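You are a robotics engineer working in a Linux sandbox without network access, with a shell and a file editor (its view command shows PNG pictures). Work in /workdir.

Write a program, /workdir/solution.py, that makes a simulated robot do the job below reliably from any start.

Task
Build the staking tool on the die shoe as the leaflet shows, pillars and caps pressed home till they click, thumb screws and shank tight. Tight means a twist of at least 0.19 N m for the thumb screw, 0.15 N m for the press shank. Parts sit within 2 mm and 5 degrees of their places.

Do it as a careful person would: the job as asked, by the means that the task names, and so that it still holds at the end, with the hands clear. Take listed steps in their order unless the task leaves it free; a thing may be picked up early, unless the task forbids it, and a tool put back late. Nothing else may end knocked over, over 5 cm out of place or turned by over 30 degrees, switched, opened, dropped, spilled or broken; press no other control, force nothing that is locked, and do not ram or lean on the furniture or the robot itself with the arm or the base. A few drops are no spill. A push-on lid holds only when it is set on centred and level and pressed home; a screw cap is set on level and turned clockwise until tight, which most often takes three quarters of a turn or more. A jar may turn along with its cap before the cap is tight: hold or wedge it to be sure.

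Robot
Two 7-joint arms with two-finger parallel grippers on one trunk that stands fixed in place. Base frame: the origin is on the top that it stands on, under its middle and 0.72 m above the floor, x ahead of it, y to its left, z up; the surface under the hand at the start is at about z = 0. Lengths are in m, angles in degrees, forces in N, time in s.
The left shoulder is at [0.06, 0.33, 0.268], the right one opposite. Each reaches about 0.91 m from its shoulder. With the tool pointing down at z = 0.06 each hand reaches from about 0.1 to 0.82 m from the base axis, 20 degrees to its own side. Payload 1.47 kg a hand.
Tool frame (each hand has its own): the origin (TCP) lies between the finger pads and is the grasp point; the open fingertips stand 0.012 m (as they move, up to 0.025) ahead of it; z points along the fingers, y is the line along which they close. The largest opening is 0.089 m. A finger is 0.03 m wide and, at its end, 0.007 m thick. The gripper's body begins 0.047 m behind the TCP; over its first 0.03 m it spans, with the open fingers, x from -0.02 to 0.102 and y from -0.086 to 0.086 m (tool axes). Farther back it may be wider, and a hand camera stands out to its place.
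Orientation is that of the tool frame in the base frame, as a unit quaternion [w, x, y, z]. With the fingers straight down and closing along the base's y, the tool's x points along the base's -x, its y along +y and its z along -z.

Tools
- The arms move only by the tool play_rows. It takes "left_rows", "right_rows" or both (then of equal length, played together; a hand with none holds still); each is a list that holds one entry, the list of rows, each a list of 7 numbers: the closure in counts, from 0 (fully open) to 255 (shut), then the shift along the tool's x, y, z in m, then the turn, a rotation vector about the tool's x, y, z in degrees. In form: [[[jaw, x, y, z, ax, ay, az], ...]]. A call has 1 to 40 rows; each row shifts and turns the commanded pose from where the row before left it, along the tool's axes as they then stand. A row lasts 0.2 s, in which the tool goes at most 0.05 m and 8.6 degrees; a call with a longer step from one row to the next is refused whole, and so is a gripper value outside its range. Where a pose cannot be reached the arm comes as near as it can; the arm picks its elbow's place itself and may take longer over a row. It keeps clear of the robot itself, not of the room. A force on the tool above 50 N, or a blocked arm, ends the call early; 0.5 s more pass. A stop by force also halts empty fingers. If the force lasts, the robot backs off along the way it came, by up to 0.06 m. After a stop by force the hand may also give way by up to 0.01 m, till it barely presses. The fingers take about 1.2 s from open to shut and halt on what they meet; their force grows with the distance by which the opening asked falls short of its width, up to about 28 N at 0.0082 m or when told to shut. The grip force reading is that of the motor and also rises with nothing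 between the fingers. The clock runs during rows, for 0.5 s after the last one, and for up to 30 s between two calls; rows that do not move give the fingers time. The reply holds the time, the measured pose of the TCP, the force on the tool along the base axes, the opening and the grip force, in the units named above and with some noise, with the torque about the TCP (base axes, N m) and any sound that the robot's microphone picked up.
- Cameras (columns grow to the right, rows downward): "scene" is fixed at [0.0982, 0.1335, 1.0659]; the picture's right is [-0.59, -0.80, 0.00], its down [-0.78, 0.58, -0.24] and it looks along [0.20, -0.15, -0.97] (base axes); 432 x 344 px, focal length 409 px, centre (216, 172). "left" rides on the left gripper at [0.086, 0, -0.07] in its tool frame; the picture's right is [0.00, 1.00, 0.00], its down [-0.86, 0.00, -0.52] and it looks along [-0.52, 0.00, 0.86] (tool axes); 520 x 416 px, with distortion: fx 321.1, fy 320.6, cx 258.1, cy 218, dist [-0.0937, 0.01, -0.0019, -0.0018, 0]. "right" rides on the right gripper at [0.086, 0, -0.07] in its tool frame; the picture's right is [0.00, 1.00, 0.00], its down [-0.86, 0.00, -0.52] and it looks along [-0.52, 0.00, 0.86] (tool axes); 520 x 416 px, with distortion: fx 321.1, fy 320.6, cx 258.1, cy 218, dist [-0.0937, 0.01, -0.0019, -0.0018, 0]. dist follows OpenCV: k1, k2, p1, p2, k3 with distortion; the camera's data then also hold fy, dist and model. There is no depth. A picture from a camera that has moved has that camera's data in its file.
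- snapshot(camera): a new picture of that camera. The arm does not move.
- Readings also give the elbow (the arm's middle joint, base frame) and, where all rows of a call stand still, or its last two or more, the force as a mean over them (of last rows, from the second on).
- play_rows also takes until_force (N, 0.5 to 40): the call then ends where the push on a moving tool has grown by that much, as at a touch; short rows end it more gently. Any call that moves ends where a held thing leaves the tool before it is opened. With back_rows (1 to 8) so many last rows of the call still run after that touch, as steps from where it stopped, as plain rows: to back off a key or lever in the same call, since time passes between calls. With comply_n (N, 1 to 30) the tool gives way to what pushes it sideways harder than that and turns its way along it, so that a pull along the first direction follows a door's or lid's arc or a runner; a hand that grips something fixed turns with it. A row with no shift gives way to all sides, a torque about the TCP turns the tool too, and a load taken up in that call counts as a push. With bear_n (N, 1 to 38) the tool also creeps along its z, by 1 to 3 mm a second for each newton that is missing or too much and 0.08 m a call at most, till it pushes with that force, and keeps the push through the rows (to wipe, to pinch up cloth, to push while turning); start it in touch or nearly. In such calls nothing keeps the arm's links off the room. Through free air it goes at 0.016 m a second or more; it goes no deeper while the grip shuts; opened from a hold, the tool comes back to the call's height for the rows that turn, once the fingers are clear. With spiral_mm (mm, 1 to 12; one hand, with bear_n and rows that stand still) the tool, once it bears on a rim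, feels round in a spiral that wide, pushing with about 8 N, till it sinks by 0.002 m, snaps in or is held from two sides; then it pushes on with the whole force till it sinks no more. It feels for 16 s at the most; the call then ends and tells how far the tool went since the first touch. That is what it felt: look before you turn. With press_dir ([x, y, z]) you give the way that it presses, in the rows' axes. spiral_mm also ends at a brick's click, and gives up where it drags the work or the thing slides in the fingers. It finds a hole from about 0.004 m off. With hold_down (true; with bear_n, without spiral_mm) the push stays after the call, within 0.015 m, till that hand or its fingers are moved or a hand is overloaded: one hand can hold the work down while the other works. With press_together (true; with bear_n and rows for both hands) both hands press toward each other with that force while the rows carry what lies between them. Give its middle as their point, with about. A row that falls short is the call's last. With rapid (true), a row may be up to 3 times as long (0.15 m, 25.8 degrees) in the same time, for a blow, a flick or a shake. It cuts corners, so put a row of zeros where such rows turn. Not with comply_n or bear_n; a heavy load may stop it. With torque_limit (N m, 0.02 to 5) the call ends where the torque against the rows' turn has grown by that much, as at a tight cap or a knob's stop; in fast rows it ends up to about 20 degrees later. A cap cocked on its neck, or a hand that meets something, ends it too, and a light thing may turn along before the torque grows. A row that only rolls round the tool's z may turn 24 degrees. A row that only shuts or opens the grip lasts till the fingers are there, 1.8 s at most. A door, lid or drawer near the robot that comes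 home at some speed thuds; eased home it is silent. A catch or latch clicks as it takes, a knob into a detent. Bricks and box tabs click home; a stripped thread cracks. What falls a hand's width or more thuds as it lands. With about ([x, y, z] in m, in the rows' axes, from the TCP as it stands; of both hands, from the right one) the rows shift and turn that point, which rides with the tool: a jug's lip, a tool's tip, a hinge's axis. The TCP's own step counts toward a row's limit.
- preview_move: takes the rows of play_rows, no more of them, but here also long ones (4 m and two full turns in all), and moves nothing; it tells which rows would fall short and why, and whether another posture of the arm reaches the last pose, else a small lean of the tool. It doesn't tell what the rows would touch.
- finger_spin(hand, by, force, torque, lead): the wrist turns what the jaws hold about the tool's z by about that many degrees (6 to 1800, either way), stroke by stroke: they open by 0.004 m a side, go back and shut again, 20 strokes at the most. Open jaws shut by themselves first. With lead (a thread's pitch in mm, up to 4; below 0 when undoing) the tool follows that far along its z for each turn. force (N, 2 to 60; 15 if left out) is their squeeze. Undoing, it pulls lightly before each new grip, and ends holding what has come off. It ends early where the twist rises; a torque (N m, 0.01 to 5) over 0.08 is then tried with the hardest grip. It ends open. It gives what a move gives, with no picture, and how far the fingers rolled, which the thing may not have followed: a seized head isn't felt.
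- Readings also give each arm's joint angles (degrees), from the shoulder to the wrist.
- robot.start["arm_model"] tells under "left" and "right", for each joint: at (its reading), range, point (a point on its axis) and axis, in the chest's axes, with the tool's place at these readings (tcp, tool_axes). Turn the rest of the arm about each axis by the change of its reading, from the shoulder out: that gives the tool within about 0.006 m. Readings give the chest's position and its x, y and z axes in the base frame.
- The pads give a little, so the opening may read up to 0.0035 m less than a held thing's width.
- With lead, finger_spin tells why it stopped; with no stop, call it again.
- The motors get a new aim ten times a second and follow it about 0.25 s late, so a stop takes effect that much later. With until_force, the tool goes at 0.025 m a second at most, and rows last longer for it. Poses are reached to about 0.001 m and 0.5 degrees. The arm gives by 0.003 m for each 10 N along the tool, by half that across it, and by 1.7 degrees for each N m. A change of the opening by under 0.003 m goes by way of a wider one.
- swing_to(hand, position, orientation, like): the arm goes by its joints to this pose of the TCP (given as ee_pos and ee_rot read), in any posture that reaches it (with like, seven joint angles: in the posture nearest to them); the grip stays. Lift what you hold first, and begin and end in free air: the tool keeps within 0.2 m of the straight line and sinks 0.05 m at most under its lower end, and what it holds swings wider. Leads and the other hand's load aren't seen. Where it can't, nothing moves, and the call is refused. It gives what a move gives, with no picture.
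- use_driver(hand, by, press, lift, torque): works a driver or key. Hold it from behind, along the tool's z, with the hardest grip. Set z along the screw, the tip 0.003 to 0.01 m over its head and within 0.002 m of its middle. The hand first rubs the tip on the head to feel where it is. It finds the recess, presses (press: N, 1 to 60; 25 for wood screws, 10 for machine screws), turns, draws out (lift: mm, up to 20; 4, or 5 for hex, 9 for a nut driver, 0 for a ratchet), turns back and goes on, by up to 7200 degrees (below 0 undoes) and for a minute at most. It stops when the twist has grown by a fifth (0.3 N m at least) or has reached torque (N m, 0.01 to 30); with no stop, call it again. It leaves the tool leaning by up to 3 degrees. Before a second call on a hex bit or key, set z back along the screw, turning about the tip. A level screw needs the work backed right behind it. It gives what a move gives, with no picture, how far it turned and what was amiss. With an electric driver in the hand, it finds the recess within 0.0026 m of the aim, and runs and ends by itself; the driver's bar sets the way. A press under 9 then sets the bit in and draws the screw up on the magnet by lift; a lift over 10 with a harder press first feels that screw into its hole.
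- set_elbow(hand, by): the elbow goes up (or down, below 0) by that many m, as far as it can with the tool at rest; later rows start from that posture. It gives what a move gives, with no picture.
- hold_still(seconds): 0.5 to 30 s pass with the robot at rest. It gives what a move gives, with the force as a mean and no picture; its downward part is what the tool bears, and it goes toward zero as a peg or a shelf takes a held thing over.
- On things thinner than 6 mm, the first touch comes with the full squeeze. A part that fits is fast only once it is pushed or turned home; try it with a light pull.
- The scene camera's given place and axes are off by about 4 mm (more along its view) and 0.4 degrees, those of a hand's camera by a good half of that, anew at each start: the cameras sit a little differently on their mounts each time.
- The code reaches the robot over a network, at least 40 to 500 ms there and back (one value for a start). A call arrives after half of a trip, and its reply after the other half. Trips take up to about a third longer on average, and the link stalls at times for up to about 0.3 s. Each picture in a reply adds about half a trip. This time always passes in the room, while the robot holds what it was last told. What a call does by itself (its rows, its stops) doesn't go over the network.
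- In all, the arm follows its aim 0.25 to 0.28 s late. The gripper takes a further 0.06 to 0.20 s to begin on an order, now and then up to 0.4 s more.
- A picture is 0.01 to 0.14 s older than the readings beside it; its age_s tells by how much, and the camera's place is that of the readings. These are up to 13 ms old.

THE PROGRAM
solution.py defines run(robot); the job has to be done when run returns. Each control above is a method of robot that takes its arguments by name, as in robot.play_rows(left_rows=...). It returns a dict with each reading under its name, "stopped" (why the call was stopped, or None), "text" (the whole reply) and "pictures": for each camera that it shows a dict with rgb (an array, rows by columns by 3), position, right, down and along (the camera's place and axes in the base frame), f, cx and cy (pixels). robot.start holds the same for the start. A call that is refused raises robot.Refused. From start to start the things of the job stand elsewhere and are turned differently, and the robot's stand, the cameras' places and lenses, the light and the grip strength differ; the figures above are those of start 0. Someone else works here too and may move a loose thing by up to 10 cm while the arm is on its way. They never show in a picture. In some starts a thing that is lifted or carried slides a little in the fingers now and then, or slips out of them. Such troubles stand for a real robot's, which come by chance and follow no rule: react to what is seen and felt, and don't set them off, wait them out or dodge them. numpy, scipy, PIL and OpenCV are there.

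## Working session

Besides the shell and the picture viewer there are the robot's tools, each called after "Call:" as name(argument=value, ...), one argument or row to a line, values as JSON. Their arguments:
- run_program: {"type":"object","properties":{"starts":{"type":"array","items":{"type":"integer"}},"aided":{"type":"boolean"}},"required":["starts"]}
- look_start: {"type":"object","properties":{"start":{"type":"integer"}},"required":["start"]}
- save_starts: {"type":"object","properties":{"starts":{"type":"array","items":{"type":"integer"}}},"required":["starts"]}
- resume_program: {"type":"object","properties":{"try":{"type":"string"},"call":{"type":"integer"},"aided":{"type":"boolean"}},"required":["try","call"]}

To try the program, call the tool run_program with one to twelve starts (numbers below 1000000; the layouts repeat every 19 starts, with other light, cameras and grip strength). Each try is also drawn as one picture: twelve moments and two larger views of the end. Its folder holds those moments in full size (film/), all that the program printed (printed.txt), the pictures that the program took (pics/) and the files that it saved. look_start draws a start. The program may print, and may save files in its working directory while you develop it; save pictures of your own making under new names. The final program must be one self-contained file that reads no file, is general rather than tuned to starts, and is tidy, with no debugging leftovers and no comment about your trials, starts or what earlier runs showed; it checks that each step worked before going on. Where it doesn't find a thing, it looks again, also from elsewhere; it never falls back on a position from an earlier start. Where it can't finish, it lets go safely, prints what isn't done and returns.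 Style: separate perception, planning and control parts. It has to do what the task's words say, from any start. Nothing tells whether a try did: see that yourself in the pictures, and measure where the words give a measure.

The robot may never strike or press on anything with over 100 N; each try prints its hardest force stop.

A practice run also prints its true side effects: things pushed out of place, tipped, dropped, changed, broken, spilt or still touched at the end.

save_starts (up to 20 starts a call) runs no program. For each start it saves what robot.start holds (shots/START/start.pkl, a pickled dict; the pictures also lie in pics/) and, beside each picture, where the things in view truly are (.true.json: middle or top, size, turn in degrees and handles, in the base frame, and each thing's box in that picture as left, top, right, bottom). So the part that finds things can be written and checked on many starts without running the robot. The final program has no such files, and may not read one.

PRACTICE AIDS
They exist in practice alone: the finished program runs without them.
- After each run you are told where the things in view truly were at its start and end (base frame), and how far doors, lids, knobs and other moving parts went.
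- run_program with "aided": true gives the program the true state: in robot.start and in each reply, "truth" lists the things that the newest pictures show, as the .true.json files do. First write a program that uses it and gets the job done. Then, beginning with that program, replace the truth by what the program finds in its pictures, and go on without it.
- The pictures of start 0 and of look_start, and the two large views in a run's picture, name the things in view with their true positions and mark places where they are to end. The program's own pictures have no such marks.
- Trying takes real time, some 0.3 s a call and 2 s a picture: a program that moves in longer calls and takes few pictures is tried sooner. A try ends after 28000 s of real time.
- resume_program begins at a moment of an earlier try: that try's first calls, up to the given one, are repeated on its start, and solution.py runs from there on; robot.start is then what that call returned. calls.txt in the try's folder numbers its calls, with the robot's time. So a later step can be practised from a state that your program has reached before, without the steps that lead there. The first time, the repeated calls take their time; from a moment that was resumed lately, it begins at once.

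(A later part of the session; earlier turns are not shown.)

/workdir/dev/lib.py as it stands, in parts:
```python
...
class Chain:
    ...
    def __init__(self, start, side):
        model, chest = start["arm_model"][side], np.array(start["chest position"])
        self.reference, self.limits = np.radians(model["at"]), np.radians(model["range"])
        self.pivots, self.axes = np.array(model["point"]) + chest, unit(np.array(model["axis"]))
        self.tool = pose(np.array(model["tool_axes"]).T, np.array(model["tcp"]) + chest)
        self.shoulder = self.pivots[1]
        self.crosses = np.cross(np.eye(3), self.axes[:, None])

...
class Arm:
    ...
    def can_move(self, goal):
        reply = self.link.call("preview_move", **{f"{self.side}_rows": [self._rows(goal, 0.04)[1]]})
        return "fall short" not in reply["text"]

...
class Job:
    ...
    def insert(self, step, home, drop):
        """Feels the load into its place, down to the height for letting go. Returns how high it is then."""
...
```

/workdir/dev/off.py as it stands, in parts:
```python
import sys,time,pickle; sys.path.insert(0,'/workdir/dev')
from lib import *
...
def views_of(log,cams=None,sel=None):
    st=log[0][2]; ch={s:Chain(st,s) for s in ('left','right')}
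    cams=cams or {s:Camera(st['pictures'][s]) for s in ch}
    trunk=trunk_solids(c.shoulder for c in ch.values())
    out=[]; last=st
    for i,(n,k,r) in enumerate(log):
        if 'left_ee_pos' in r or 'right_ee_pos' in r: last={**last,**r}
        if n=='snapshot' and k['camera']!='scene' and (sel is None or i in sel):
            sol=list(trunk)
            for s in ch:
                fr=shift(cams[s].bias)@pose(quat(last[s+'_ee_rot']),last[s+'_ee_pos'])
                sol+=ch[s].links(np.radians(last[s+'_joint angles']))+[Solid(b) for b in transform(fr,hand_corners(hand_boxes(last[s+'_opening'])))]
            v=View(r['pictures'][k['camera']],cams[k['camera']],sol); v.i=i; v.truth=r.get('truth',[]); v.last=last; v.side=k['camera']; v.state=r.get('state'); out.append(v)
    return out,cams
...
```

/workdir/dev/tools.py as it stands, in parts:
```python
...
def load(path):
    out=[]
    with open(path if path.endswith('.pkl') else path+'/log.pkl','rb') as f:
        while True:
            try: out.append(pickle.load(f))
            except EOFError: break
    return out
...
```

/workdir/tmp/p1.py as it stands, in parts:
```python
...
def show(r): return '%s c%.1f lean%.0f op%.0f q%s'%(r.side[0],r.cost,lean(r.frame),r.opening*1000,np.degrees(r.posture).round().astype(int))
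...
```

```bash
cd /workdir; cat > dev/show.sh <<'E'
#!/bin/bash
# show.sh run [from] [to]
sed -n "${2:-1},${3:-9999}p" runs/$1/out.txt | sed -E 's/ +/ /g; s/\[ /[/g; s/ c[0-9]+\]/]/; s/ q\[[^]]*\]//g; s/est-true/e/; s/tilt 0\/0//' | cut -c1-${W:-170}
E
chmod +x dev/show.sh; dev/show.sh 013_start0 5 135
```

```text
[80 149s] calibrate leaflet[604 -54 133] t61 leaflet[604 726 133] t61 rack[368 201 10] t0 shoe[318 -49 10] t0[array([0.9, 3.2, 1.8, -0.1, 0.2, -0.2, -0.2, -0. , -0.6]), a
[83 190s] take_stock 24 views: plate[280 -350 8] t0 plate[429 -344 6] t0 spring[192 -13 24] t0 spring[299 -457 24] t0 block[424 -8 8] t0 screw[254 117 20] t0 screw[460 12
[91 214s] settle pin m0.59 q0.66 d[-0. -0.1 -0.2] r0.8 e [0.3 0.5 -0.2] tilt 1/0
[91 214s] relocate pin[569 207 15] t0 moved 0.5 e [0.3 0.6 0. ] 
[91 214s] transfer cost 1.7 grip c0.3 tip[0. 3.8] drop5.0 | l c0.7 lean0 op22 | l c0.7 lean0 op22
[97 227s] settle pin m0.31 q0.58 d[-0.3 -0.5 0. ] r0.0 e [-0. 0.1 0. ] 
[98 229s] pick opening 8.0 of 8.0
[103 240s] settle pin m0.03 q0.19 d[-0.1 0. 0.4] r0.4 e [-0.1 0.2 -0.4] tilt 0/1
[105 243s] push touched False short by 0.0 F[1.7 -1.2 0.3]
[105 243s] insert height 5.0
[108 246s] settle pin m-0.01 q0.10 d[0. 0. -0.2] r0.0 e [0.1 0.6 -0.2] 
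[115 259s] press force 12 height -0.6
Done: fit the dowel pin
[126 280s] settle pin m0.68 q0.69 d[0.1 0. 0.4] r0.1 e [-0. 1.1 0.4] 
[126 280s] relocate pin[295 334 15] t0 moved 0.4 e [-0.1 1.1 0. ] 
[126 280s] transfer cost 1.4 grip c0.3 tip[0. 3.8] drop5.0 | r c0.4 lean0 op22 | r c0.7 lean0 op22
[131 292s] settle pin m0.21 q0.43 d[-0.2 -0.2 0. ] r0.0 e [-0.3 0.9 0. ] 
[132 294s] pick opening 7.9 of 8.0
[138 302s] settle pin m-0.01 q0.10 d[0. 0.1 0.4] r0.4 e [0.8 0.6 0.5] tilt 0/1
[140 305s] push touched False short by 0.0 F[1.7 -1.2 1.5]
[140 305s] insert height 5.0
[143 308s] settle pin m0.01 q0.14 d[0.1 -0. -0.3] r0.0 e [0.1 0.6 -0.3] 
[150 321s] press force 12 height 0.4
Done: fit the dowel pin
[162 341s] settle block m2.41 q1.03 d[-0.1 0. -0.2] r0.3 e [0. 0.5 -0.2] 
[162 341s] relocate block[424 -8 8] t0 moved 0.1 e [0.1 0.5 -0. ] 
[162 341s] transfer cost 0.4 grip c0.1 tip[0. -2.8] drop0.0 | l c0.1 lean0 op54 | l c0.2 lean0 op54
[167 353s] settle block m0.74 q0.77 d[-0.6 0.4 0. ] r0.0 e [-0.6 0.9 0. ] 
[168 355s] pick opening 39.9 of 40.0
[173 361s] settle block m0.63 q0.72 d[0.1 0.1 0.2] r0.4 e [0. 1.1 0.5] 
[176 367s] push touched True short by 3.0 F[0.3 1.4 -1.9]
[176 367s] insert height 0.5
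[179 369s] settle block m0.96 q0.91 d[0.2 0.8 -1.2] r0.0 e [0.2 1.4 -1.2] 
Done: fit the anvil block
[189 387s] settle post m0.78 q0.71 d[0. 0.1 -0.4] r0.4 e [0.4 0.5 -0.4] 
[189 387s] relocate post[416 -142 29] t0 moved 0.2 e [0.4 0.4 0. ] 
[189 387s] transfer cost 0.2 grip c0.1 tip[0. 15.2] drop-0.0 | r c0.0 lean0 op29 | r c0.0 lean0 op29
[194 396s] settle post m0.34 q0.57 d[0.6 0.2 0. ] r0.0 e [0.9 0.6 -0. ] 
[195 398s] pick opening 14.9 of 15.0
[200 403s] settle post m-0.02 q0.09 d[-0.1 -0. -0.1] r0.2 e [0.9 1.2 -0.2] 
[202 407s] push touched False short by 0.0 F[1. -3.2 2.7]
[202 407s] insert height -2.5
[205 410s] settle post m0.17 q0.41 d[0. -0.1 0.2] r0.0 e [0.1 0.6 0.2] 
[212 422s] press force 12 height 0.3
Done: fit the stop post
[222 439s] settle post m0.75 q0.69 d[0. 0. -0.9] r0.5 e [-0.2 0.9 -0.9] 
[222 439s] relocate post[490 264 29] t0 moved 0.3 e [-0.2 0.9 0. ] 
[222 439s] transfer cost 0.3 grip c0.1 tip[0. 15.2] drop-0.0 | l c0.0 lean0 op29 | l c0.1 lean0 op29
[227 449s] settle post m0.23 q0.43 d[0.5 -0.2 0. ] r0.0 e [0.3 0.6 0. ] 
[228 451s] pick opening 14.5 of 15.0
[233 458s] settle post m-0.07 q0.01 d[-0.1 0.2 -0.1] r0.5 e [0.7 -0.2 -0.3] tilt 0/1
[235 463s] push touched False short by 0.0 F[-0.7 0.8 3.8]
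[235 463s] insert height -2.5
[238 465s] settle post m0.20 q0.45 d[0.1 -0. -1. ] r0.0 e [0.2 0.6 -1. ] 
[245 477s] press force 12 height -0.7
Done: fit the stop post
[251 487s] settle pillar m0.49 q0.66 d[0. 0. -0.] r0.2 e [-0. 1. 0.3] 
[251 487s] relocate pillar[423 236 50] t0 moved 4.4 e [-0. 1. 0.3] 
[251 487s] transfer cost 0.3 grip c0.2 tip[0. 30.3] drop0.0 | l c0.0 lean0 op30 | l c0.1 lean0 op30
[256 496s] settle pillar m0.22 q0.54 d[0.1 -0.4 0. ] r0.0 e [0. 0.6 0.3] 
[257 498s] pick opening 16.0 of 16.0
[262 507s] settle pillar m0.14 q0.40 d[0. 0. -0.6] r0.0 e [0. 0.2 -0. ] tilt 0/1
[264 511s] heard snap
[265 512s] push touched False short by 0.0 F[-1.3 -2.5 0.6]
[265 512s] insert height -2.5
[268 515s] settle pillar m0.13 q0.38 d[0.1 0. 0. ] r0.0 e [0.1 0.7 0. ] 
[275 527s] press force 32 height -0.4
Done: fit the guide pillar
[281 536s] settle pillar m0.43 q0.62 d[0.1 0. 2.7] r0.2 e [0. 0.7 -1.3] 
[281 536s] relocate pillar[423 286 49] t0 moved 2.7 e [0. 0.7 -1.3] 
[281 536s] transfer cost 0.3 grip c0.2 tip[0. 30.3] drop0.0 | l c0.0 lean0 op30 | l c0.1 lean0 op30
[286 545s] settle pillar m0.23 q0.56 d[-0.2 -0.1 0. ] r0.0 e [-0.1 0.7 -1.3] 
[287 547s] pick opening 15.9 of 16.0
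[292 554s] settle pillar m0.15 q0.42 d[0.5 0.1 0.9] r0.7 e [0.5 0.5 -0.5] tilt 1/1
[294 558s] heard snap
[295 560s] push touched False short by 0.0 F[-3.3 3.3 3.1]
[295 560s] insert height -2.5
[298 562s] settle pillar m0.22 q0.56 d[0.1 0. -0.5] r0.0 e [0.2 0.7 -0.5] 
[305 575s] press force 32 height -0.4
Done: fit the guide pillar
[315 593s] settle spring m1.58 q0.94 d[0.1 0. 0.2] r0.3 e [0.3 0.7 0.2] 
[315 593s] relocate spring[192 -13 24] t0 moved 0.1 e [0.2 0.7 0. ] 
[315 593s] transfer cost 0.5 grip c0.1 tip[0. 10.2] drop-0.0 | r c0.0 lean0 op39 | r c0.3 lean0 op39
[320 602s] settle spring m0.72 q0.82 d[-0.1 -0.2 0. ] r0.0 e [0.2 0.5 0. ] 
[321 604s] pick opening 25.7 of 25.4
[326 610s] settle spring m0.58 q0.73 d[-0.1 0. 0.2] r0.0 e [-0.3 1. 0.5] tilt 0/1
[330 622s] push touched False short by 0.0 F[-1.1 1.4 2.8]
[330 622s] insert height -2.5
[333 625s] settle spring m0.31 q0.59 d[0. 0.1 -0.5] r0.0 e [0. 0.7 -0.5] 
[340 638s] press force 12 height 0.5
Done: fit the die spring
[346 647s] settle spring m1.72 q1.01 d[-0.1 0.1 -0.4] r0.4 e [0.3 0.3 -0.4] 
[346 647s] relocate spring[299 -457 24] t0 moved 0.2 e [0.3 0.2 0. ] 
[346 647s] transfer cost 1.4 grip c1.0 tip[1.2 10.8] drop0.0 | r c0.0 lean15 op39 | r c0.4 lean15 op39
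[351 662s] settle spring m0.80 q0.86 d[-0.2 -0.2 0. ] r0.0 e [0.1 0.1 0. ] 
[352 664s] pick opening 24.8 of 25.4
[358 674s] settle spring m0.51 q0.67 d[-0.4 0.5 0.1] r0.1 e [0.4 0. 0.1] 
[361 684s] push touched False short by 0.0 F[-0.9 0. 3.6]
[361 684s] insert height -2.5
[364 687s] settle spring m0.50 q0.70 d[0. 0.1 -0.7] r0.0 e [0.1 0.7 -0.7] 
[371 700s] press force 12 height 0.4
Done: fit the die spring
[377 710s] settle plate m3.31 q1.04 d[-0.1 0. -0.2] r0.3 e [0. 0.3 -0. ] 
[377 710s] relocate plate[429 -344 6] t0 moved 0.3 e [0.1 0.2 0.2] 
[377 710s] transfer cost 0.6 grip c0.2 tip[0. -3.4] drop0.0 | r c0.1 lean0 op58 | r c0.3 lean0 op58
[383 721s] settle plate m1.08 q1.04 d[-0.8 -0.4 0. ] r0.0 e [-0.7 -0.2 0.2] 
[384 723s] pick opening 43.9 of 44.0
[390 731s] settle plate m0.61 q0.66 d[-0.6 0.9 -0.6] r0.2 e [0. 0.3 -0.4] 
[393 738s] push touched True short by 2.5 F[-0.8 -0.2 -2.5]
[393 738s] insert height -0.0
[396 740s] settle plate m1.10 q0.88 d[0.3 0.5 0.2] r0.0 e [0.4 1.1 0.4] 
Done: fit the punch plate
[407 760s] settle punch m1.11 q0.68 d[-0. -0. 0.] r0.9 e [-0.3 -0.3 -0.8] tilt 87/86
[407 760s] relocate punch[460 54 4] t86 moved 1.5 e [-0.2 -0.3 -0.8] tilt 86/86
[407 760s] transfer cost 7.9 grip c6.3 tip[-1.6 14.1] drop20.0 | r c0.1 lean11 op24 | r c1.3 lean75 op24
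[417 784s] settle punch m0.33 q0.45 d[-0. -0. 0.] r0.1 e [-0.3 -0.3 -0.8] tilt 86/86
[418 786s] pick opening 10.7 of 10.0
[424 798s] settle punch m0.14 q0.27 d[-0. -0. -0.5] r0.0 e [1.2 0.2 0.7] tilt 0/1
[426 802s] push touched False short by 0.0 F[-0.1 0.2 -0.2]
[426 802s] insert height 20.0
[429 805s] settle punch m0.20 q0.53 d[0.3 0.7 -1.5] r0.0 e [-0.7 0.3 -0.5] 
[437 819s] press force 12 height -0.7
Done: fit the staking punch
[442 830s] REFUSED swing_to it found no way there; nothing moved [183.3 205.8 155.7] [73.3 17.9 0.4 107.1 12.1 53.6 -23.9] from [72.8 55.1 0.9 48.9 14.4 73. -80.6]
No view from there: the robot refused: it found no way there; nothing moved
[443 830s] REFUSED swing_to it found no way there; nothing moved [190.3 202.6 159. ] [72.3 17.3 0.6 107.4 12. 53.8 -24.7] from [72.8 55.1 0.9 48.9 14.4 73. -80.6]
No view from there: the robot refused: it found no way there; nothing moved
[446 838s] REFUSED swing_to it found no way there; nothing moved [242.1 312.5 181.9] [74.2 43.8 -0. 61.2 -0. 74.9 134.2] from [73.4 12.8 0.3 111.3 5.9 55. 60.3]
No view from there: the robot refused: it found no way there; nothing moved
[447 838s] settle punch m0.40 q0.52 d[-0. -0. -0.1] r0.2 e [1.1 1.1 0.1] tilt 86/86
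[447 838s] relocate punch[210 368 4] t86 moved 0.2 e [1.2 1.1 0.2] tilt 86/86
```

```bash
cd /workdir; dev/show.sh 013_start0 136 400 | grep -v -e '^No view' | cut -c1-150
```

```text
[447 838s] transfer cost 7.9 grip c6.7 tip[5.9 8.7] drop20.0 | r c0.6 lean41 op24 | r c0.7 lean45 op24
[453 854s] settle punch m0.30 q0.42 d[0.1 -0.4 0. ] r0.9 e [1.2 0.7 0.2] tilt 86/86
[454 856s] pick opening 10.9 of 10.0
[460 864s] settle punch m-0.07 q0.05 d[-0. 0. -0.2] r0.2 e [2.4 -0.6 0.2] tilt 0/6
[463 868s] push touched True short by 15.7 F[1.1 0. 0.5]
[467 873s] push touched True short by 15.5 F[0.5 0.3 0. ]
[471 877s] push touched True short by 15.5 F[0. -1. 1.]
[475 882s] push touched True short by 15.5 F[0.1 1.2 1.2]
[479 886s] push touched True short by 15.0 F[-0.1 -0.1 0. ]
[483 891s] push touched True short by 15.1 F[0.7 -0.3 1. ]
[487 896s] push touched True short by 14.5 F[0.1 0.9 0.8]
[491 900s] push touched True short by 14.2 F[-0.3 1.1 0.7]
[495 905s] push touched True short by 13.7 F[-0.8 0.5 1. ]
[499 910s] push touched True short by 13.4 F[-0.1 0.1 0.1]
[503 915s] push touched True short by 12.4 F[-0.9 1. 1.3]
[507 920s] push touched True short by 11.6 F[-0.8 0.2 0.6]
[512 927s] push touched False short by 0.0 F[-1.3 0.1 1.8]
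[512 927s] insert height 20.0
[515 929s] settle punch m-0.08 q-0.02 d[0. 0. -0.1] r0.0 e [-0.9 13.6 0.9] 
[521 938s] press force 12 height -4.7
Trouble with the staking punch: it doesn't sit in its place
[526 946s] settle punch m0.60 q0.54 d[0.1 -0. 0. ] r1.2 e [0.2 0.8 -0.8] tilt 87/86
[526 946s] relocate punch[240 30 4] t86 moved 123.5 e [0. 0.8 -0.8] tilt 86/86
[535 963s] settle punch m0.86 q0.57 d[0. -0.4 -0.6] r0.7 e [-0.2 -0. -1.4] tilt 85/86
[535 963s] relocate punch[240 29 4] t86 moved 0.5 e [-0.2 0.4 -0.8] tilt 86/86
[535 963s] transfer NONE
[535 963s] transfer NONE
[535 963s] transfer NONE
[535 963s] transfer cost 5.8 grip c4.3 tip[1.7 12. ] drop0.0 | r c1.1 lean19 op24 | r c0.2 lean19 op24
[545 995s] settle punch m0.01 q0.14 d[-0.2 0.3 0. ] r0.3 e [-0.4 0.7 -0.8] tilt 86/86
Trouble with the staking punch: it is no longer between the fingers
[556 1016s] settle punch m0.92 q0.60 d[0.1 0.1 0.6] r1.0 e [-0.4 1.1 -0.2] tilt 85/86
[556 1016s] relocate punch[240 30 4] t86 moved 0.6 e [-0.4 1. -0.8] tilt 86/86
[556 1016s] transfer NONE
[556 1016s] transfer NONE
[556 1016s] transfer NONE
[556 1016s] transfer cost 5.7 grip c3.9 tip[1.4 -16.2] drop-0.0 | r c1.4 lean11 op24 | r c0.2 lean11 op24
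[566 1047s] settle punch m0.14 q0.27 d[-0.1 0.1 0. ] r0.8 e [-0.6 1. -0.8] tilt 86/86
[567 1049s] pick opening 6.0 of 6.0
[572 1060s] settle punch m0.02 q0.15 d[0. -0. 0.3] r0.0 e [-0. 2.2 0.7] tilt 86/86
[586 1087s] settle punch m1.00 q0.64 d[-0. -0.2 -0.2] r0.9 e [-0.2 1.3 -0. ] tilt 87/86
[586 1087s] relocate punch[440 -1 4] t86 moved 1.5 e [-0.2 1.5 0.2] tilt 86/86
[586 1087s] transfer cost 7.8 grip c6.3 tip[-1.6 14.1] drop20.0 | r c0.1 lean11 op24 | r c1.2 lean75 op24
[596 1115s] settle punch m0.16 q0.29 d[0.6 -0.3 0. ] r0.4 e [0.4 1.3 0.2] tilt 86/86
[597 1117s] pick opening 10.8 of 10.0
[603 1129s] settle punch m0.22 q0.34 d[0.1 0.1 0.3] r0.1 e [1.3 -0.3 -0.4] 
[605 1133s] push touched False short by 0.0 F[-0.3 -0.4 -0.6]
[605 1133s] insert height 20.0
[608 1135s] settle punch m0.15 q0.45 d[-0.8 -0.5 -1.5] r0.0 e [-1.7 0.1 -0.5] 
[616 1150s] press force 12 height -0.7
Done: fit the staking punch
[626 1172s] settle plate m2.39 q1.05 d[0.1 -0. 0.2] r0.3 e [-0.7 0.8 0.3] 
[626 1172s] relocate plate[279 -349 8] t0 moved 0.5 e [-0.7 0.8 0.1] 
[626 1172s] transfer cost 0.9 grip c0.1 tip[0. -2.8] drop0.0 | l c0.5 lean0 op58 | l c0.3 lean0 op58
[633 1186s] settle plate m0.91 q0.96 d[0.8 0.3 0. ] r0.0 e [0.1 1.1 0.1] 
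[634 1189s] pick opening 44.1 of 44.0
[640 1197s] settle plate m0.82 q0.98 d[-0.1 0. -0.6] r0.1 e [-0.6 1.3 -0.4] 
[643 1202s] push touched True short by 2.1 F[0.5 -0.1 -1.3]
[643 1202s] insert height -0.4
[646 1204s] settle plate m1.02 q1.00 d[0.1 -0.3 -1.1] r0.0 e [0.2 1.4 -1. ] 
[651 1211s] settle plate m2.19 q1.04 d[-0.2 -0.7 0. ] r0.0 e [-0.1 0.9 0.1] 
Done: fit the backing plate
[655 1217s] settle screw m1.24 q0.84 d[0. -0. -0.6] r1.2 e [-0.1 0.8 -1.1] tilt 1/0
[655 1217s] relocate screw[253 118 20] t0 moved 0.8 e [-0.1 0.9 -0.5] 
[655 1217s] transfer cost 0.8 grip c0.4 tip[0. 9.2] drop0.0 | r c0.0 lean0 op37 | r c0.1 lean0 op37
[665 1240s] settle screw m0.51 q0.65 d[0.4 -0.3 0. ] r0.0 e [0.3 0.5 -0.5] 
[666 1242s] pick opening 23.9 of 24.0
Trouble with the thumb screw: stopped in row 6 (right hand): the held thing left the tool; the commanded pose is now the measured one
[679 1267s] take_stock 3 views: screw[460 127 20] t0 screw[233 118 9] t72
[688 1291s] settle screw m0.91 q0.62 d[0.2 -0. 0.1] r1.5 e [0.2 0.9 -0. ] tilt 73/72
[688 1291s] relocate screw[233 118 9] t72 moved 0.1 e [0. 0.9 -0.1] tilt 72/72
[688 1291s] transfer cost 3.3 grip c2.5 tip[-1.2 10. ] drop0.0 | r c0.4 lean42 op37 | r c0.4 lean30 op37
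[695 1307s] settle screw m0.29 q0.43 d[-0.1 -0.3 0. ] r0.7 e [-0.1 0.6 -0.1] tilt 72/72
[696 1309s] pick opening 24.3 of 24.0
[702 1318s] settle screw m0.08 q0.23 d[0.4 0.1 -0.5] r1.5 e [-0. 0.4 0.3] tilt 1/0
[705 1322s] push touched True short by 19.4 F[0.1 0.8 0.4]
[709 1328s] push touched True short by 2.9 F[-0.8 -0.3 0.5]
[709 1328s] insert height 0.4
[712 1330s] settle screw m0.32 q0.50 d[0. 0. -0.7] r0.0 e [-0.1 -0.1 0.2] 
Done: fit the thumb screw
[721 1348s] settle screw m1.15 q0.79 d[0. -0.1 -0.4] r1.0 e [0.1 0.6 -0.9] tilt 1/0
[721 1348s] relocate screw[460 128 20] t0 moved 0.3 e [0.1 0.6 -0.5] 
[721 1348s] transfer cost 0.5 grip c0.4 tip[0. 9.2] drop0.0 | l c0.0 lean0 op37 | l c0.1 lean0 op37
[726 1359s] settle screw m0.57 q0.74 d[-0.4 0. 0. ] r0.0 e [-0.3 0.6 -0.5] 
[727 1361s] pick opening 24.7 of 24.0
[732 1367s] settle screw m0.25 q0.43 d[0. 0.1 0.5] r0.2 e [0.4 0.6 0.5] tilt 0/4
[735 1372s] push touched True short by 18.9 F[0.5 -0.9 0.6]
[739 1376s] push touched True short by 19.3 F[-0.1 0.5 0.8]
[742 1381s] push touched False short by 0.0 F[0.7 -0.3 3.2]
[742 1381s] insert height -2.5
[743 1399s] spin 180 None 180.0 z 134.6 w 0.0357
[746 1401s] settle screw m0.39 q0.59 d[0.1 0.5 -0.4] r0.0 e [-0. 0.4 0.5] 
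[752 1410s] press force 12 height -1.7
Trouble with the thumb screw: it doesn't sit in its place
[762 1426s] settle screw m0.68 q0.56 d[-0.2 -0.6 -1.7] r0.3 e [0.6 0.8 0.2] 
[762 1426s] relocate screw[319 -16 98] t0 moved 1.4 e [0.6 0.8 0.2] 
[762 1426s] transfer cost 0.4 grip c0.4 tip[0. 9.2] drop0.0 | r c0.0 lean0 op37 | r c0.0 lean0 op37
[767 1435s] settle screw m0.42 q0.61 d[0. -0.4 0. ] r0.0 e [0.7 0.4 0.2] 
[768 1437s] pick opening 24.0 of 24.0
[773 1440s] settle screw m0.25 q0.42 d[-0.1 -0. 0.4] r0.4 e [0.5 0.6 1.6] tilt 0/3
[776 1446s] push touched True short by 3.1 F[0. 0.4 -0.3]
[776 1446s] insert height 0.6
[777 1464s] spin 180 None 180.0 z 132.5 w 0.0357
[780 1466s] settle screw m0.41 q0.62 d[-0.6 -0.2 -4.2] r0.0 e [-0.7 -0.4 -2.3] 
[786 1475s] press force 12 height -1.1
Done: fit the thumb screw
[791 1543s] spin 1800 None 1050.0 z 127.7 w 0.0358
[792 1566s] spin 1800 the twist at the wrist rose to the torque asked for 41.0 z 126.1 w 0.0358
[799 1575s] press force 5 height 0.4
Done: fasten the thumb screw
[804 1644s] spin 1800 None 1060.0 z 127.7 w 0.0354
[805 1688s] spin 1800 the twist at the wrist rose to the torque asked for 403.0 z 125.7 w 0.0354
[813 1698s] press force 5 height 0.4
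Done: fasten the thumb screw
[818 1707s] settle shank m0.93 q0.68 d[-0. -0.2 -0.5] r0.3 e [0.1 0.6 -1. ] 
[818 1707s] relocate shank[198 -68 28] t0 moved 0.0 e [0.1 0.8 -0.5] 
[818 1707s] transfer cost 0.4 grip c0.1 tip[0. 13.7] drop0.0 | l c0.0 lean0 op38 | l c0.0 lean0 op38
[828 1729s] settle shank m0.55 q0.72 d[-0.2 0.2 0. ] r0.0 
[829 1732s] pick opening 23.4 of 24.0
[830 1734s] heard thud
Trouble with the press shank: stopped (left hand): the held thing left the tool; the commanded pose is now the measured one
[843 1758s] take_stock 3 views: shank[198 -68 28] t0
[847 1767s] settle shank m1.04 q0.74 d[0. -0.2 -0.5] r0.7 e [0.2 0.6 -1. ] tilt 1/0
[847 1767s] relocate shank[198 -67 28] t0 moved 0.4 e [0.2 0.8 -0.5] 
[847 1767s] transfer cost 0.4 grip c0.1 tip[0. 13.7] drop0.0 | l c0.0 lean0 op38 | l c0.0 lean0 op38
[857 1789s] settle shank m0.50 q0.66 d[-0.2 0.2 0. ] r0.0 
[858 1791s] pick opening 23.9 of 24.0
[863 1797s] settle shank m0.41 q0.61 d[-0.9 0.2 -0.8] r0.4 e [-0.6 1.7 -1.2] tilt 0/2
[865 1799s] push touched False short by 0.0 F[-0.2 1.2 -0.4]
[865 1799s] insert height -2.5
[866 1817s] spin 180 None 180.0 z 161.3 w 0.0361
[869 1820s] settle shank m0.59 q0.74 d[0.4 0.6 -1.7] r0.0 e [0.3 0.4 0.1] 
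[876 1830s] press force 12 height -2.6
Trouble with the press shank: it doesn't sit in its place
[881 1837s] settle shank m0.84 q0.63 d[-0.2 0.6 -1.5] r0.6 e [0.5 0.3 0.2] tilt 1/0
[881 1837s] relocate shank[319 -50 122] t1 moved 1.8 e [0.5 0.3 0.2] tilt 1/0
[881 1837s] transfer cost 0.1 grip c0.1 tip[0. 13.7] drop0.0 | l c0.0 lean1 op38 | l c0.0 lean0 op38
[886 1845s] settle shank m0.50 q0.66 d[-0. -0. 0.] r0.0 e [0.5 0.3 0.2] tilt 1/0
[887 1847s] pick opening 23.3 of 24.0
Trouble with the press shank: it met something on its way down
Trouble with the press shank: it met something on its way down
Trouble with the press shank: it met something on its way down
Trouble with the press shank: it met something on its way down
[949 1939s] take_stock 18 views: 
[989 2008s] take_stock 18 views: 
[1030 2080s] take_stock 18 views: 
Stopped: no press shank is to be found. Not done: fit the press shank, fasten the press shank, fit the pillar cap, fit the pillar cap
[1031 2089s] end; rss MB 416
```

```bash
cd /workdir; for s in 1 2 5 17; do echo == $s; dev/show.sh 013_start$s 7 | awk '/Trouble|REFUSED|Stopped|NONE|Traceback|OUT OF|No view|Error/{print NR+6": "$0}' | cut -c1-150 | head -24; done; echo; dev/show.sh 013_start1 | grep -A200 'fit the punch plate' | head -22; echo;  dev/show.sh 013_start5 | grep -A200 'fit the punch plate' | grep -v -e relocate -e REFUSED -e 'No view' | head -70
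```

```text
== 1
7: [87 197s] REFUSED swing_to it found no way there; nothing moved [239. 372.8 136. ] [74.5 46.2 0.3 69.3 4.8 50.2 -17.9] from [25.4 -5.1 1.8 124. 4.1
8: [91 207s] REFUSED swing_to it found no way there; nothing moved [253.1 351.9 132.8] [74.2 61.2 -0. 38.9 0. 79.9 134.2] from [63.5 55.3 17.9 53.4 -1
12: [95 217s] REFUSED swing_to it found no way there; nothing moved [238.4 372.6 136.9] [72.8 55.8 3. 49.7 2.7 68.4 49.2] from [72.3 60.8 5.2 39.6 -4.
118: [401 754s] REFUSED swing_to it found no way there; nothing moved [213.9 232. 122. ] [74.7 27.6 0. 97.6 0. 54.8 14.7] from [60.9 28.2 3.8 95.3 -2.
119: No view from there: the robot refused: it found no way there; nothing moved
129: [426 795s] REFUSED swing_to it found no way there; nothing moved [323.5 127.5 167.4] [75.2 18.9 0.5 109.1 -46. 67.1 -21.7] from [84.3 12.3 1.5 12
130: Trouble with the staking punch: the robot refused: it found no way there; nothing moved
136: [453 847s] transfer NONE
137: [453 847s] transfer NONE
138: [453 847s] transfer NONE
139: [453 847s] transfer NONE
140: [453 847s] transfer NONE
141: Trouble with the staking punch: there is no way to grip it
144: [463 881s] transfer NONE
145: [463 881s] transfer NONE
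146: [463 881s] transfer NONE
147: [463 881s] transfer NONE
148: [463 881s] transfer NONE
149: Trouble with the staking punch: there is no way to grip it
152: [473 916s] transfer NONE
153: [473 916s] transfer NONE
154: [473 916s] transfer NONE
155: [473 916s] transfer NONE
156: [473 916s] transfer NONE
== 2
89: Trouble with the die spring: it is no longer between the fingers
95: Trouble with the die spring: there is no clear way
99: Trouble with the die spring: there is no clear way
103: Trouble with the die spring: there is no clear way
107: Trouble with the die spring: there is no clear way
111: Trouble with the die spring: there is no clear way
115: Trouble with the die spring: there is no clear way
119: Trouble with the die spring: there is no clear way
123: Trouble with the die spring: there is no clear way
127: Trouble with the die spring: there is no clear way
128: Stopped: the die spring doesn't get to its place. Not done: fit the die spring, fit the die spring, fit the punch plate, fit the staking punch, f
== 5
123: Trouble with the staking punch: it is no longer between the fingers
133: [472 862s] REFUSED swing_to it found no way there; nothing moved [255.3 63.3 163.1] [82.9 15.8 0.1 114.2 -39.1 81. 101.8] from [97.9 29.9 0.1 118
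134: Trouble with the staking punch: the robot refused: it found no way there; nothing moved
165: Trouble with the backing plate: stopped in row 5 (right hand): the held thing left the tool; the commanded pose is now the measured one
181: [639 1141s] transfer NONE
182: [639 1141s] transfer NONE
183: [640 1160s] transfer NONE
198: [691 1260s] REFUSED swing_to it found no way there; nothing moved [207.7 297.9 137.2] [76.8 39.3 -0. 76. 0. 64.6 76.8] from [26.3 5.6 2.7 109.5 0
199: No view from there: the robot refused: it found no way there; nothing moved
200: [693 1263s] REFUSED swing_to it found no way there; nothing moved [204. 283.9 137.2] [76.8 36.1 -0. 81.4 0. 62.5 106.8] from [51.2 21.1 1.7 95.2 
201: No view from there: the robot refused: it found no way there; nothing moved
202: [694 1263s] REFUSED swing_to it found no way there; nothing moved [244.1 297.9 197.1] [73.7 39.7 -0. 65.6 0. 74.7 73.7] from [51.2 21.1 1.7 95.2 
203: No view from there: the robot refused: it found no way there; nothing moved
204: [695 1263s] REFUSED swing_to it found no way there; nothing moved [235.4 265.7 197.1] [73.6 31.3 -0. 79.1 0. 69.6 103.6] from [51.2 21.1 1.7 95.2
205: No view from there: the robot refused: it found no way there; nothing moved
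206: Traceback (most recent call last):
236: ValueError: need at least one array to concatenate
== 17
7: [89 204s] REFUSED swing_to it found no way there; nothing moved [191.1 232.3 193. ] [76.9 22.2 -0. 93.6 -0. 64.2 106.9] from [28.9 9.9 0.4 100. -0.
8: No view from there: the robot refused: it found no way there; nothing moved
9: [90 204s] REFUSED swing_to it found no way there; nothing moved [193. 264.5 125.5] [72. 36.1 0.6 83.5 15.3 65.8 65.5] from [28.9 9.9 0.4 100. -0.2 
10: No view from there: the robot refused: it found no way there; nothing moved
11: [91 204s] REFUSED swing_to it found no way there; nothing moved [185.3 235.6 125.5] [72.3 24.8 0.6 102.9 18.8 50.4 91.1] from [28.9 9.9 0.4 100. -
12: No view from there: the robot refused: it found no way there; nothing moved
13: [92 204s] REFUSED swing_to it found no way there; nothing moved [199.7 264.5 193. ] [76.8 29.1 0. 83.2 -0. 67.7 76.8] from [28.9 9.9 0.4 100. -0.2
14: No view from there: the robot refused: it found no way there; nothing moved
15: Traceback (most recent call last):
45: ValueError: need at least one array to concatenate

Done: fit the punch plate
[401 754s] REFUSED swing_to it found no way there; nothing moved [213.9 232. 122. ] [74.7 27.6 0. 97.6 0. 54.8 14.7] from [60.9 28.2 3.8 95.3 -2.3 56.4 -24.6]
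No view from there: the robot refused: it found no way there; nothing moved
[406 760s] settle punch m0.90 q0.58 d[0.4 -0. 0.7] r1.5 e [-0.5 -0.6 0.9] tilt 87/86
[406 760s] relocate punch[200 207 4] t86 moved 0.4 e [-0.9 -0.6 0.2] tilt 86/86
[406 760s] transfer cost 8.4 grip c6.4 tip[-2. 18.1] drop20.0 | r c0.6 lean11 op24 | r c1.4 lean75 op24
[412 776s] settle punch m0.20 q0.33 d[0.1 -0.1 0. ] r0.7 e [-0.8 -0.6 0.2] tilt 86/86
[413 778s] pick opening 11.1 of 10.0
[419 786s] settle punch m0.17 q0.29 d[-0.4 0.6 -0.9] r1.6 e [0.2 0.1 0.3] tilt 2/1
[421 790s] push touched False short by 0.0 F[-0.2 0.2 0.2]
[421 790s] insert height 20.0
[424 792s] settle punch m0.30 q0.62 d[0. 0.3 0.2] r0.0 e [-0.7 0.4 1.2] 
[426 795s] REFUSED swing_to it found no way there; nothing moved [323.5 127.5 167.4] [75.2 18.9 0.5 109.1 -46. 67.1 -21.7] from [84.3 12.3 1.5 124. -94.8 67.4 -45. ]
Trouble with the staking punch: the robot refused: it found no way there; nothing moved
[437 814s] settle punch m0.39 q0.52 d[0. 0.1 -0.2] r1.0 e [-0.7 0.1 0.8] tilt 1/0
[437 814s] relocate punch[317 193 67] t0 moved None e [-0.7 0. 1. ] 
[443 826s] take_stock 3 views: punch[451 149 4] t86
[453 847s] settle punch m0.84 q0.57 d[-0. 0.3 -0.9] r1.6 e [-0.8 1.2 -0.7] tilt 88/86
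[453 847s] relocate punch[451 150 4] t86 moved 0.9 e [-0.8 0.9 0.2] tilt 86/86
[453 847s] transfer NONE
[453 847s] transfer NONE
[453 847s] transfer NONE

Done: fit the punch plate
[424 756s] settle punch m1.14 q0.71 d[0. 0.2 0.1] r1.1 e [0.7 -1. 0.3] tilt 87/86
[424 756s] transfer cost 9.8 grip c6.6 tip[-4.2 26. ] drop9.5 | r c1.1 lean4 op24 | r c1.9 lean90 op24
[435 788s] settle punch m-0.05 q0.08 d[-0.2 0.2 0. ] r0.2 e [0.4 -0.9 0.2] tilt 86/86
Trouble with the staking punch: it is no longer between the fingers
[447 809s] settle punch m1.12 q0.70 d[-0. -0. 0.1] r0.9 e [0.5 -0.8 0.2] tilt 87/86
[447 809s] transfer cost 9.8 grip c6.6 tip[-4.2 26. ] drop9.5 | r c1.1 lean4 op24 | r c1.9 lean90 op24
[458 841s] settle punch m0.14 q0.29 d[-0.2 -1.7 0. ] r1.3 e [0.3 -2.5 0.2] tilt 86/86
[459 843s] pick opening 11.1 of 10.0
[465 853s] settle punch m0.37 q0.62 d[-0.1 0.4 -0.9] r1.2 e [0.4 -0.2 -1.9] tilt 1/1
[467 857s] push touched False short by 0.0 F[-0.5 -0.1 0.3]
[467 857s] insert height 9.5
[470 860s] settle punch m0.18 q0.75 d[-0.7 0.1 -1.2] r0.0 e [-1.4 -0.4 -0.2] 
Trouble with the staking punch: the robot refused: it found no way there; nothing moved
[489 893s] settle punch m0.50 q0.63 d[0.6 -0.2 -0.1] r0.7 e [-0.1 -0.7 0.9] tilt 1/0
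[489 893s] transfer cost 6.1 grip c5.1 tip[11.5 24.1] drop0.0 | r c0.6 lean30 op24 | r c0.5 lean30 op24
[494 913s] settle punch m0.21 q0.44 d[-3.2 0.1 0. ] r0.1 e [-3.3 -0.6 0.9] tilt 1/0
[495 915s] pick opening 10.9 of 10.0
[500 918s] settle punch m0.23 q0.39 d[0.4 -0.2 0. ] r0.9 e [-3. -0.3 1.5] tilt 1/0
[503 922s] push touched True short by 38.6 F[0.7 -0.5 1.1]
[507 927s] push touched True short by 38.5 F[0.9 0.8 1. ]
[511 931s] push touched True short by 38.0 F[0. -0.3 0.3]
[515 938s] push touched True short by 13.4 F[-2.7 -2.7 1. ]
[515 938s] insert height 10.9
[518 940s] settle punch m0.27 q0.67 d[-0.1 0.4 -1.8] r0.0 e [0.2 -0.1 -0.8] 
[524 949s] press force 12 height -0.6
Done: fit the staking punch
[534 967s] settle punch m1.11 q0.70 d[0. -0.1 0.2] r0.9 e [0. -0.2 0.3] tilt 87/86
[534 967s] transfer cost 7.9 grip c6.7 tip[5.9 8.7] drop20.0 | l c0.4 lean41 op24 | l c0.8 lean45 op24
[541 984s] settle punch m0.23 q0.36 d[0.1 0. 0. ] r0.8 e [0.1 -0.1 0.2] tilt 86/86
[542 986s] pick opening 10.8 of 10.0
[548 994s] settle punch m0.09 q0.25 d[-0.6 -0.6 1.7] r1.6 e [-0.3 0.3 1.5] tilt 2/2
[550 998s] push touched False short by 0.0 F[0.7 -0.4 0.3]
[550 998s] insert height 20.0
[553 1000s] settle punch m0.24 q0.52 d[-0.1 -0.5 -2. ] r0.0 e [-0.8 0. -1. ] 
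[559 1009s] press force 12 height -1.3
Done: fit the staking punch
[573 1031s] settle plate m2.72 q1.14 d[0.1 -0.1 -0.2] r0.4 e [0.2 -0.6 -0.1] 
[573 1031s] transfer cost 0.3 grip c0.1 tip[0. -2.8] drop0.0 | r c0.0 lean0 op58 | r c0.1 lean0 op58
[578 1042s] settle plate m1.02 q1.07 d[0.3 -0.5 0. ] r0.0 e [0.4 -1. 0.1] 
[579 1044s] pick opening 44.1 of 44.0
Trouble with the backing plate: stopped in row 5 (right hand): the held thing left the tool; the commanded pose is now the measured one
[592 1066s] take_stock 3 views: plate[134 128 8] t0
[605 1091s] settle plate m2.71 q1.14 d[0. 0.1 0.2] r0.5 e [0. -0.5 0.3] 
[605 1091s] transfer cost 0.3 grip c0.1 tip[0. -2.8] drop0.0 | r c0.0 lean0 op58 | r c0.1 lean0 op58
[612 1102s] settle plate m1.06 q1.11 d[0.3 -0.6 0. ] r0.0 e [0.3 -1.3 0.1] 
[613 1104s] pick opening 43.8 of 44.0
[618 1111s] settle plate m0.93 q1.03 d[0.4 0.2 -1. ] r0.0 e [-0.2 -1.3 -0.9] 
[620 1114s] push touched False short by 0.0 F[-0.1 -0.7 3.2]
[620 1114s] insert height -2.5
[623 1116s] settle plate m0.99 q0.98 d[0.3 -0.3 -0.1] r0.0 e [0.6 -0.8 -0. ] 
[630 1127s] press force 12 height 0.3
[635 1133s] settle plate m2.16 q1.03 d[0.3 0.5 0. ] r0.0 e [-0.3 -1. 0.1] 
Done: fit the backing plate
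[639 1141s] settle screw m0.86 q0.62 d[0. -0. -0.1] r0.4 e [0.4 0.1 0.8] tilt 72/73
[639 1141s] transfer NONE
[639 1141s] transfer NONE
[640 1160s] transfer NONE
[640 1160s] transfer cost 2.9 grip c1.7 tip[-6.4 2.4] drop-0.0 | r c0.9 lean3 op37 | r c0.2 lean3 op37
[646 1175s] settle screw m0.35 q0.49 d[-0. 0.4 0. ] r0.4 e [0.4 0.5 0.9] tilt 72/73
[647 1176s] pick opening 23.6 of 24.0
[652 1185s] settle screw m0.38 q0.50 d[0.6 -0.4 -0.7] r0.7 e [-0.1 -0.1 0.4] tilt 73/72
[666 1212s] settle screw m0.99 q0.64 d[0. 0.3 -0.3] r1.5 e [0.9 -0.1 0.6] tilt 74/73
[666 1212s] transfer cost 3.4 grip c2.5 tip[-4.4 12.5] drop0.0 | l c0.3 lean27 op37 | l c0.5 lean45 op37
[673 1229s] settle screw m0.39 q0.52 d[-0.6 0.2 0. ] r0.7 e [0.3 -0.2 0.9] tilt 72/73
[674 1231s] pick opening 23.7 of 24.0
[680 1239s] settle screw m-0.04 q0.08 d[-0.2 -0.1 -0.2] r0.7 e [1. 0.4 0.9] tilt 1/1
[683 1245s] push touched True short by 2.7 F[-0.4 0.2 0.3]
[683 1245s] insert height 0.2
[686 1247s] settle screw m0.28 q0.48 d[-0. -0. -0.5] r0.0 e [0.7 -0. 0.4] 
```

```bash
cd /workdir; export OMP_NUM_THREADS=1 OPENBLAS_NUM_THREADS=1
cat > tmp/a4.py <<'E'
import sys; sys.path.insert(0,'/workdir/dev')
from off import *
import collections
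seen=collections.Counter()
for s in (0,1,2,5,17):
    log=load(f'runs/013_start{s}')
    for i,(n,k,r) in enumerate(log):
        if n=='preview_move' and 'fall short' in r['text']:
            seen[s]+=1
            if seen[s]<=3 or (s==1 and i>420) or (s==5 and i<480): print(s,i,list(k)[0],len(list(k.values())[0][0]),r['text'][:420].replace('\n',' '))
    j=np.array([[k['hand']=='left',*r[k['hand']+'_joint angles']] for n,k,r in log if n=='swing_to'])
    print(s,'max j1 left',np.sort(j[j[:,0]==1,1])[-4:],'right',np.sort(j[j[:,0]==0,1])[-4:])
print(log[0][2]['arm_model']['right']['range'],log[0][2]['arm_model']['right']['axis'][0],log[0][2]['arm_model']['left']['axis'][0])
E
python tmp/a4.py
```

```text
0 443 right_rows 10 right hand would fall short: row 1, 2, 3, 4, 5, 6, 7, 8 (row 1: the arm would meet the other arm; short by 0.006 m and 2.0 degrees; no clear posture reaches the last pose from here; it does with the tool turned by [0.0, 15.0, 1.0] degrees about the base axes)
0 444 right_rows 10 right hand would fall short: row 1, 2, 3, 4, 5, 6 (row 1: the arm would meet the other arm; short by 0.006 m and 2.0 degrees; no clear posture reaches the last pose from here; it does with the tool turned by [0.0, 15.0, 1.0] degrees about the base axes)
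0 447 right_rows 12 right hand would fall short: row 4, 5, 6, 7, 8, 9, 10, 11, 12 (row 4: the arm would meet the other arm; short by 0.003 m and 1.0 degrees; no clear posture reaches the last pose from here; it does with the tool turned by [13.0, 7.0, 0.0] degrees about the base axes)
0 max j1 left [69.7 70.4 70.7 73.2] right [79.5 80.3 80.4 92.3]
1 402 right_rows 5 right hand would fall short: row 5 (row 5: the arm would meet the other arm; short by 0.012 m and 3.0 degrees; no clear posture reaches the last pose from here; it does with the tool turned by [8.0, 13.0, 0.0] degrees about the base axes)
1 427 right_rows 12 right hand would fall short: row 7, 8, 9, 10, 11, 12 (row 7: the arm would meet the other arm; short by 0.005 m and 4.0 degrees; another posture of the arm reaches the last pose)
1 max j1 left [46.2 47.9 57.  68.5] right [72.4 72.9 78.5 83.7]
2 max j1 left [71.3 72.3 72.3 73.2] right [78.8 79.5 81.4 82.1]
5 473 right_rows 10 right hand would fall short: row 10 (row 10: the arm would meet the other arm; short by 0.007 m and 5.0 degrees; no clear posture reaches the last pose from here; it does with the tool turned by [12.0, 2.0, 9.0] degrees about the base axes)
5 692 right_rows 13 right hand would fall short: row 12, 13 (row 12: the arm would meet the other arm; short by 0.019 m and 0.0 degrees; no clear posture reaches the last pose from here; it does with the tool turned by [21.0, 21.0, 0.0] degrees about the base axes)
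5 694 right_rows 7 right hand would fall short: row 6, 7 (row 6: the arm would meet the other arm; short by 0.011 m and 1.0 degrees; no clear posture reaches the last pose from here; it does with the tool turned by [15.0, 26.0, 0.0] degrees about the base axes)
5 max j1 left [70.6 71.9 77.9 79.6] right [77.1 77.3 79.  98.2]
17 90 right_rows 12 right hand would fall short: row 12 (row 12: the arm would meet the other arm; short by 0.037 m and 2.0 degrees; no clear posture reaches the last pose from here; it does with the tool turned by [26.0, -15.0, 0.0] degrees about the base axes)
17 91 right_rows 13 right hand would fall short: row 13 (row 13: the arm would meet the other arm; short by 0.022 m and 1.0 degrees; no clear posture reaches the last pose from here; it does with the tool turned by [14.0, 0.0, -4.0] degrees about the base axes)
17 92 right_rows 12 right hand would fall short: row 12 (row 12: the arm would meet the other arm; short by 0.004 m and 0.0 degrees; no clear posture reaches the last pose from here; it does with the tool turned by [13.0, -7.0, -4.0] degrees about the base axes)
17 max j1 left [39.1 40.1 47.6 57.2] right [62.3 63.6 66.5 67.9]
[[-175.0, 175.0], [-116.0, 118.0], [-175.0, 175.0], [-3.0, 181.0], [-175.0, 175.0], [-95.0, 178.0], [-175.0, 175.0]] [0.0, 0.0, 1.0] [0.0, 0.0, -1.0]
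```

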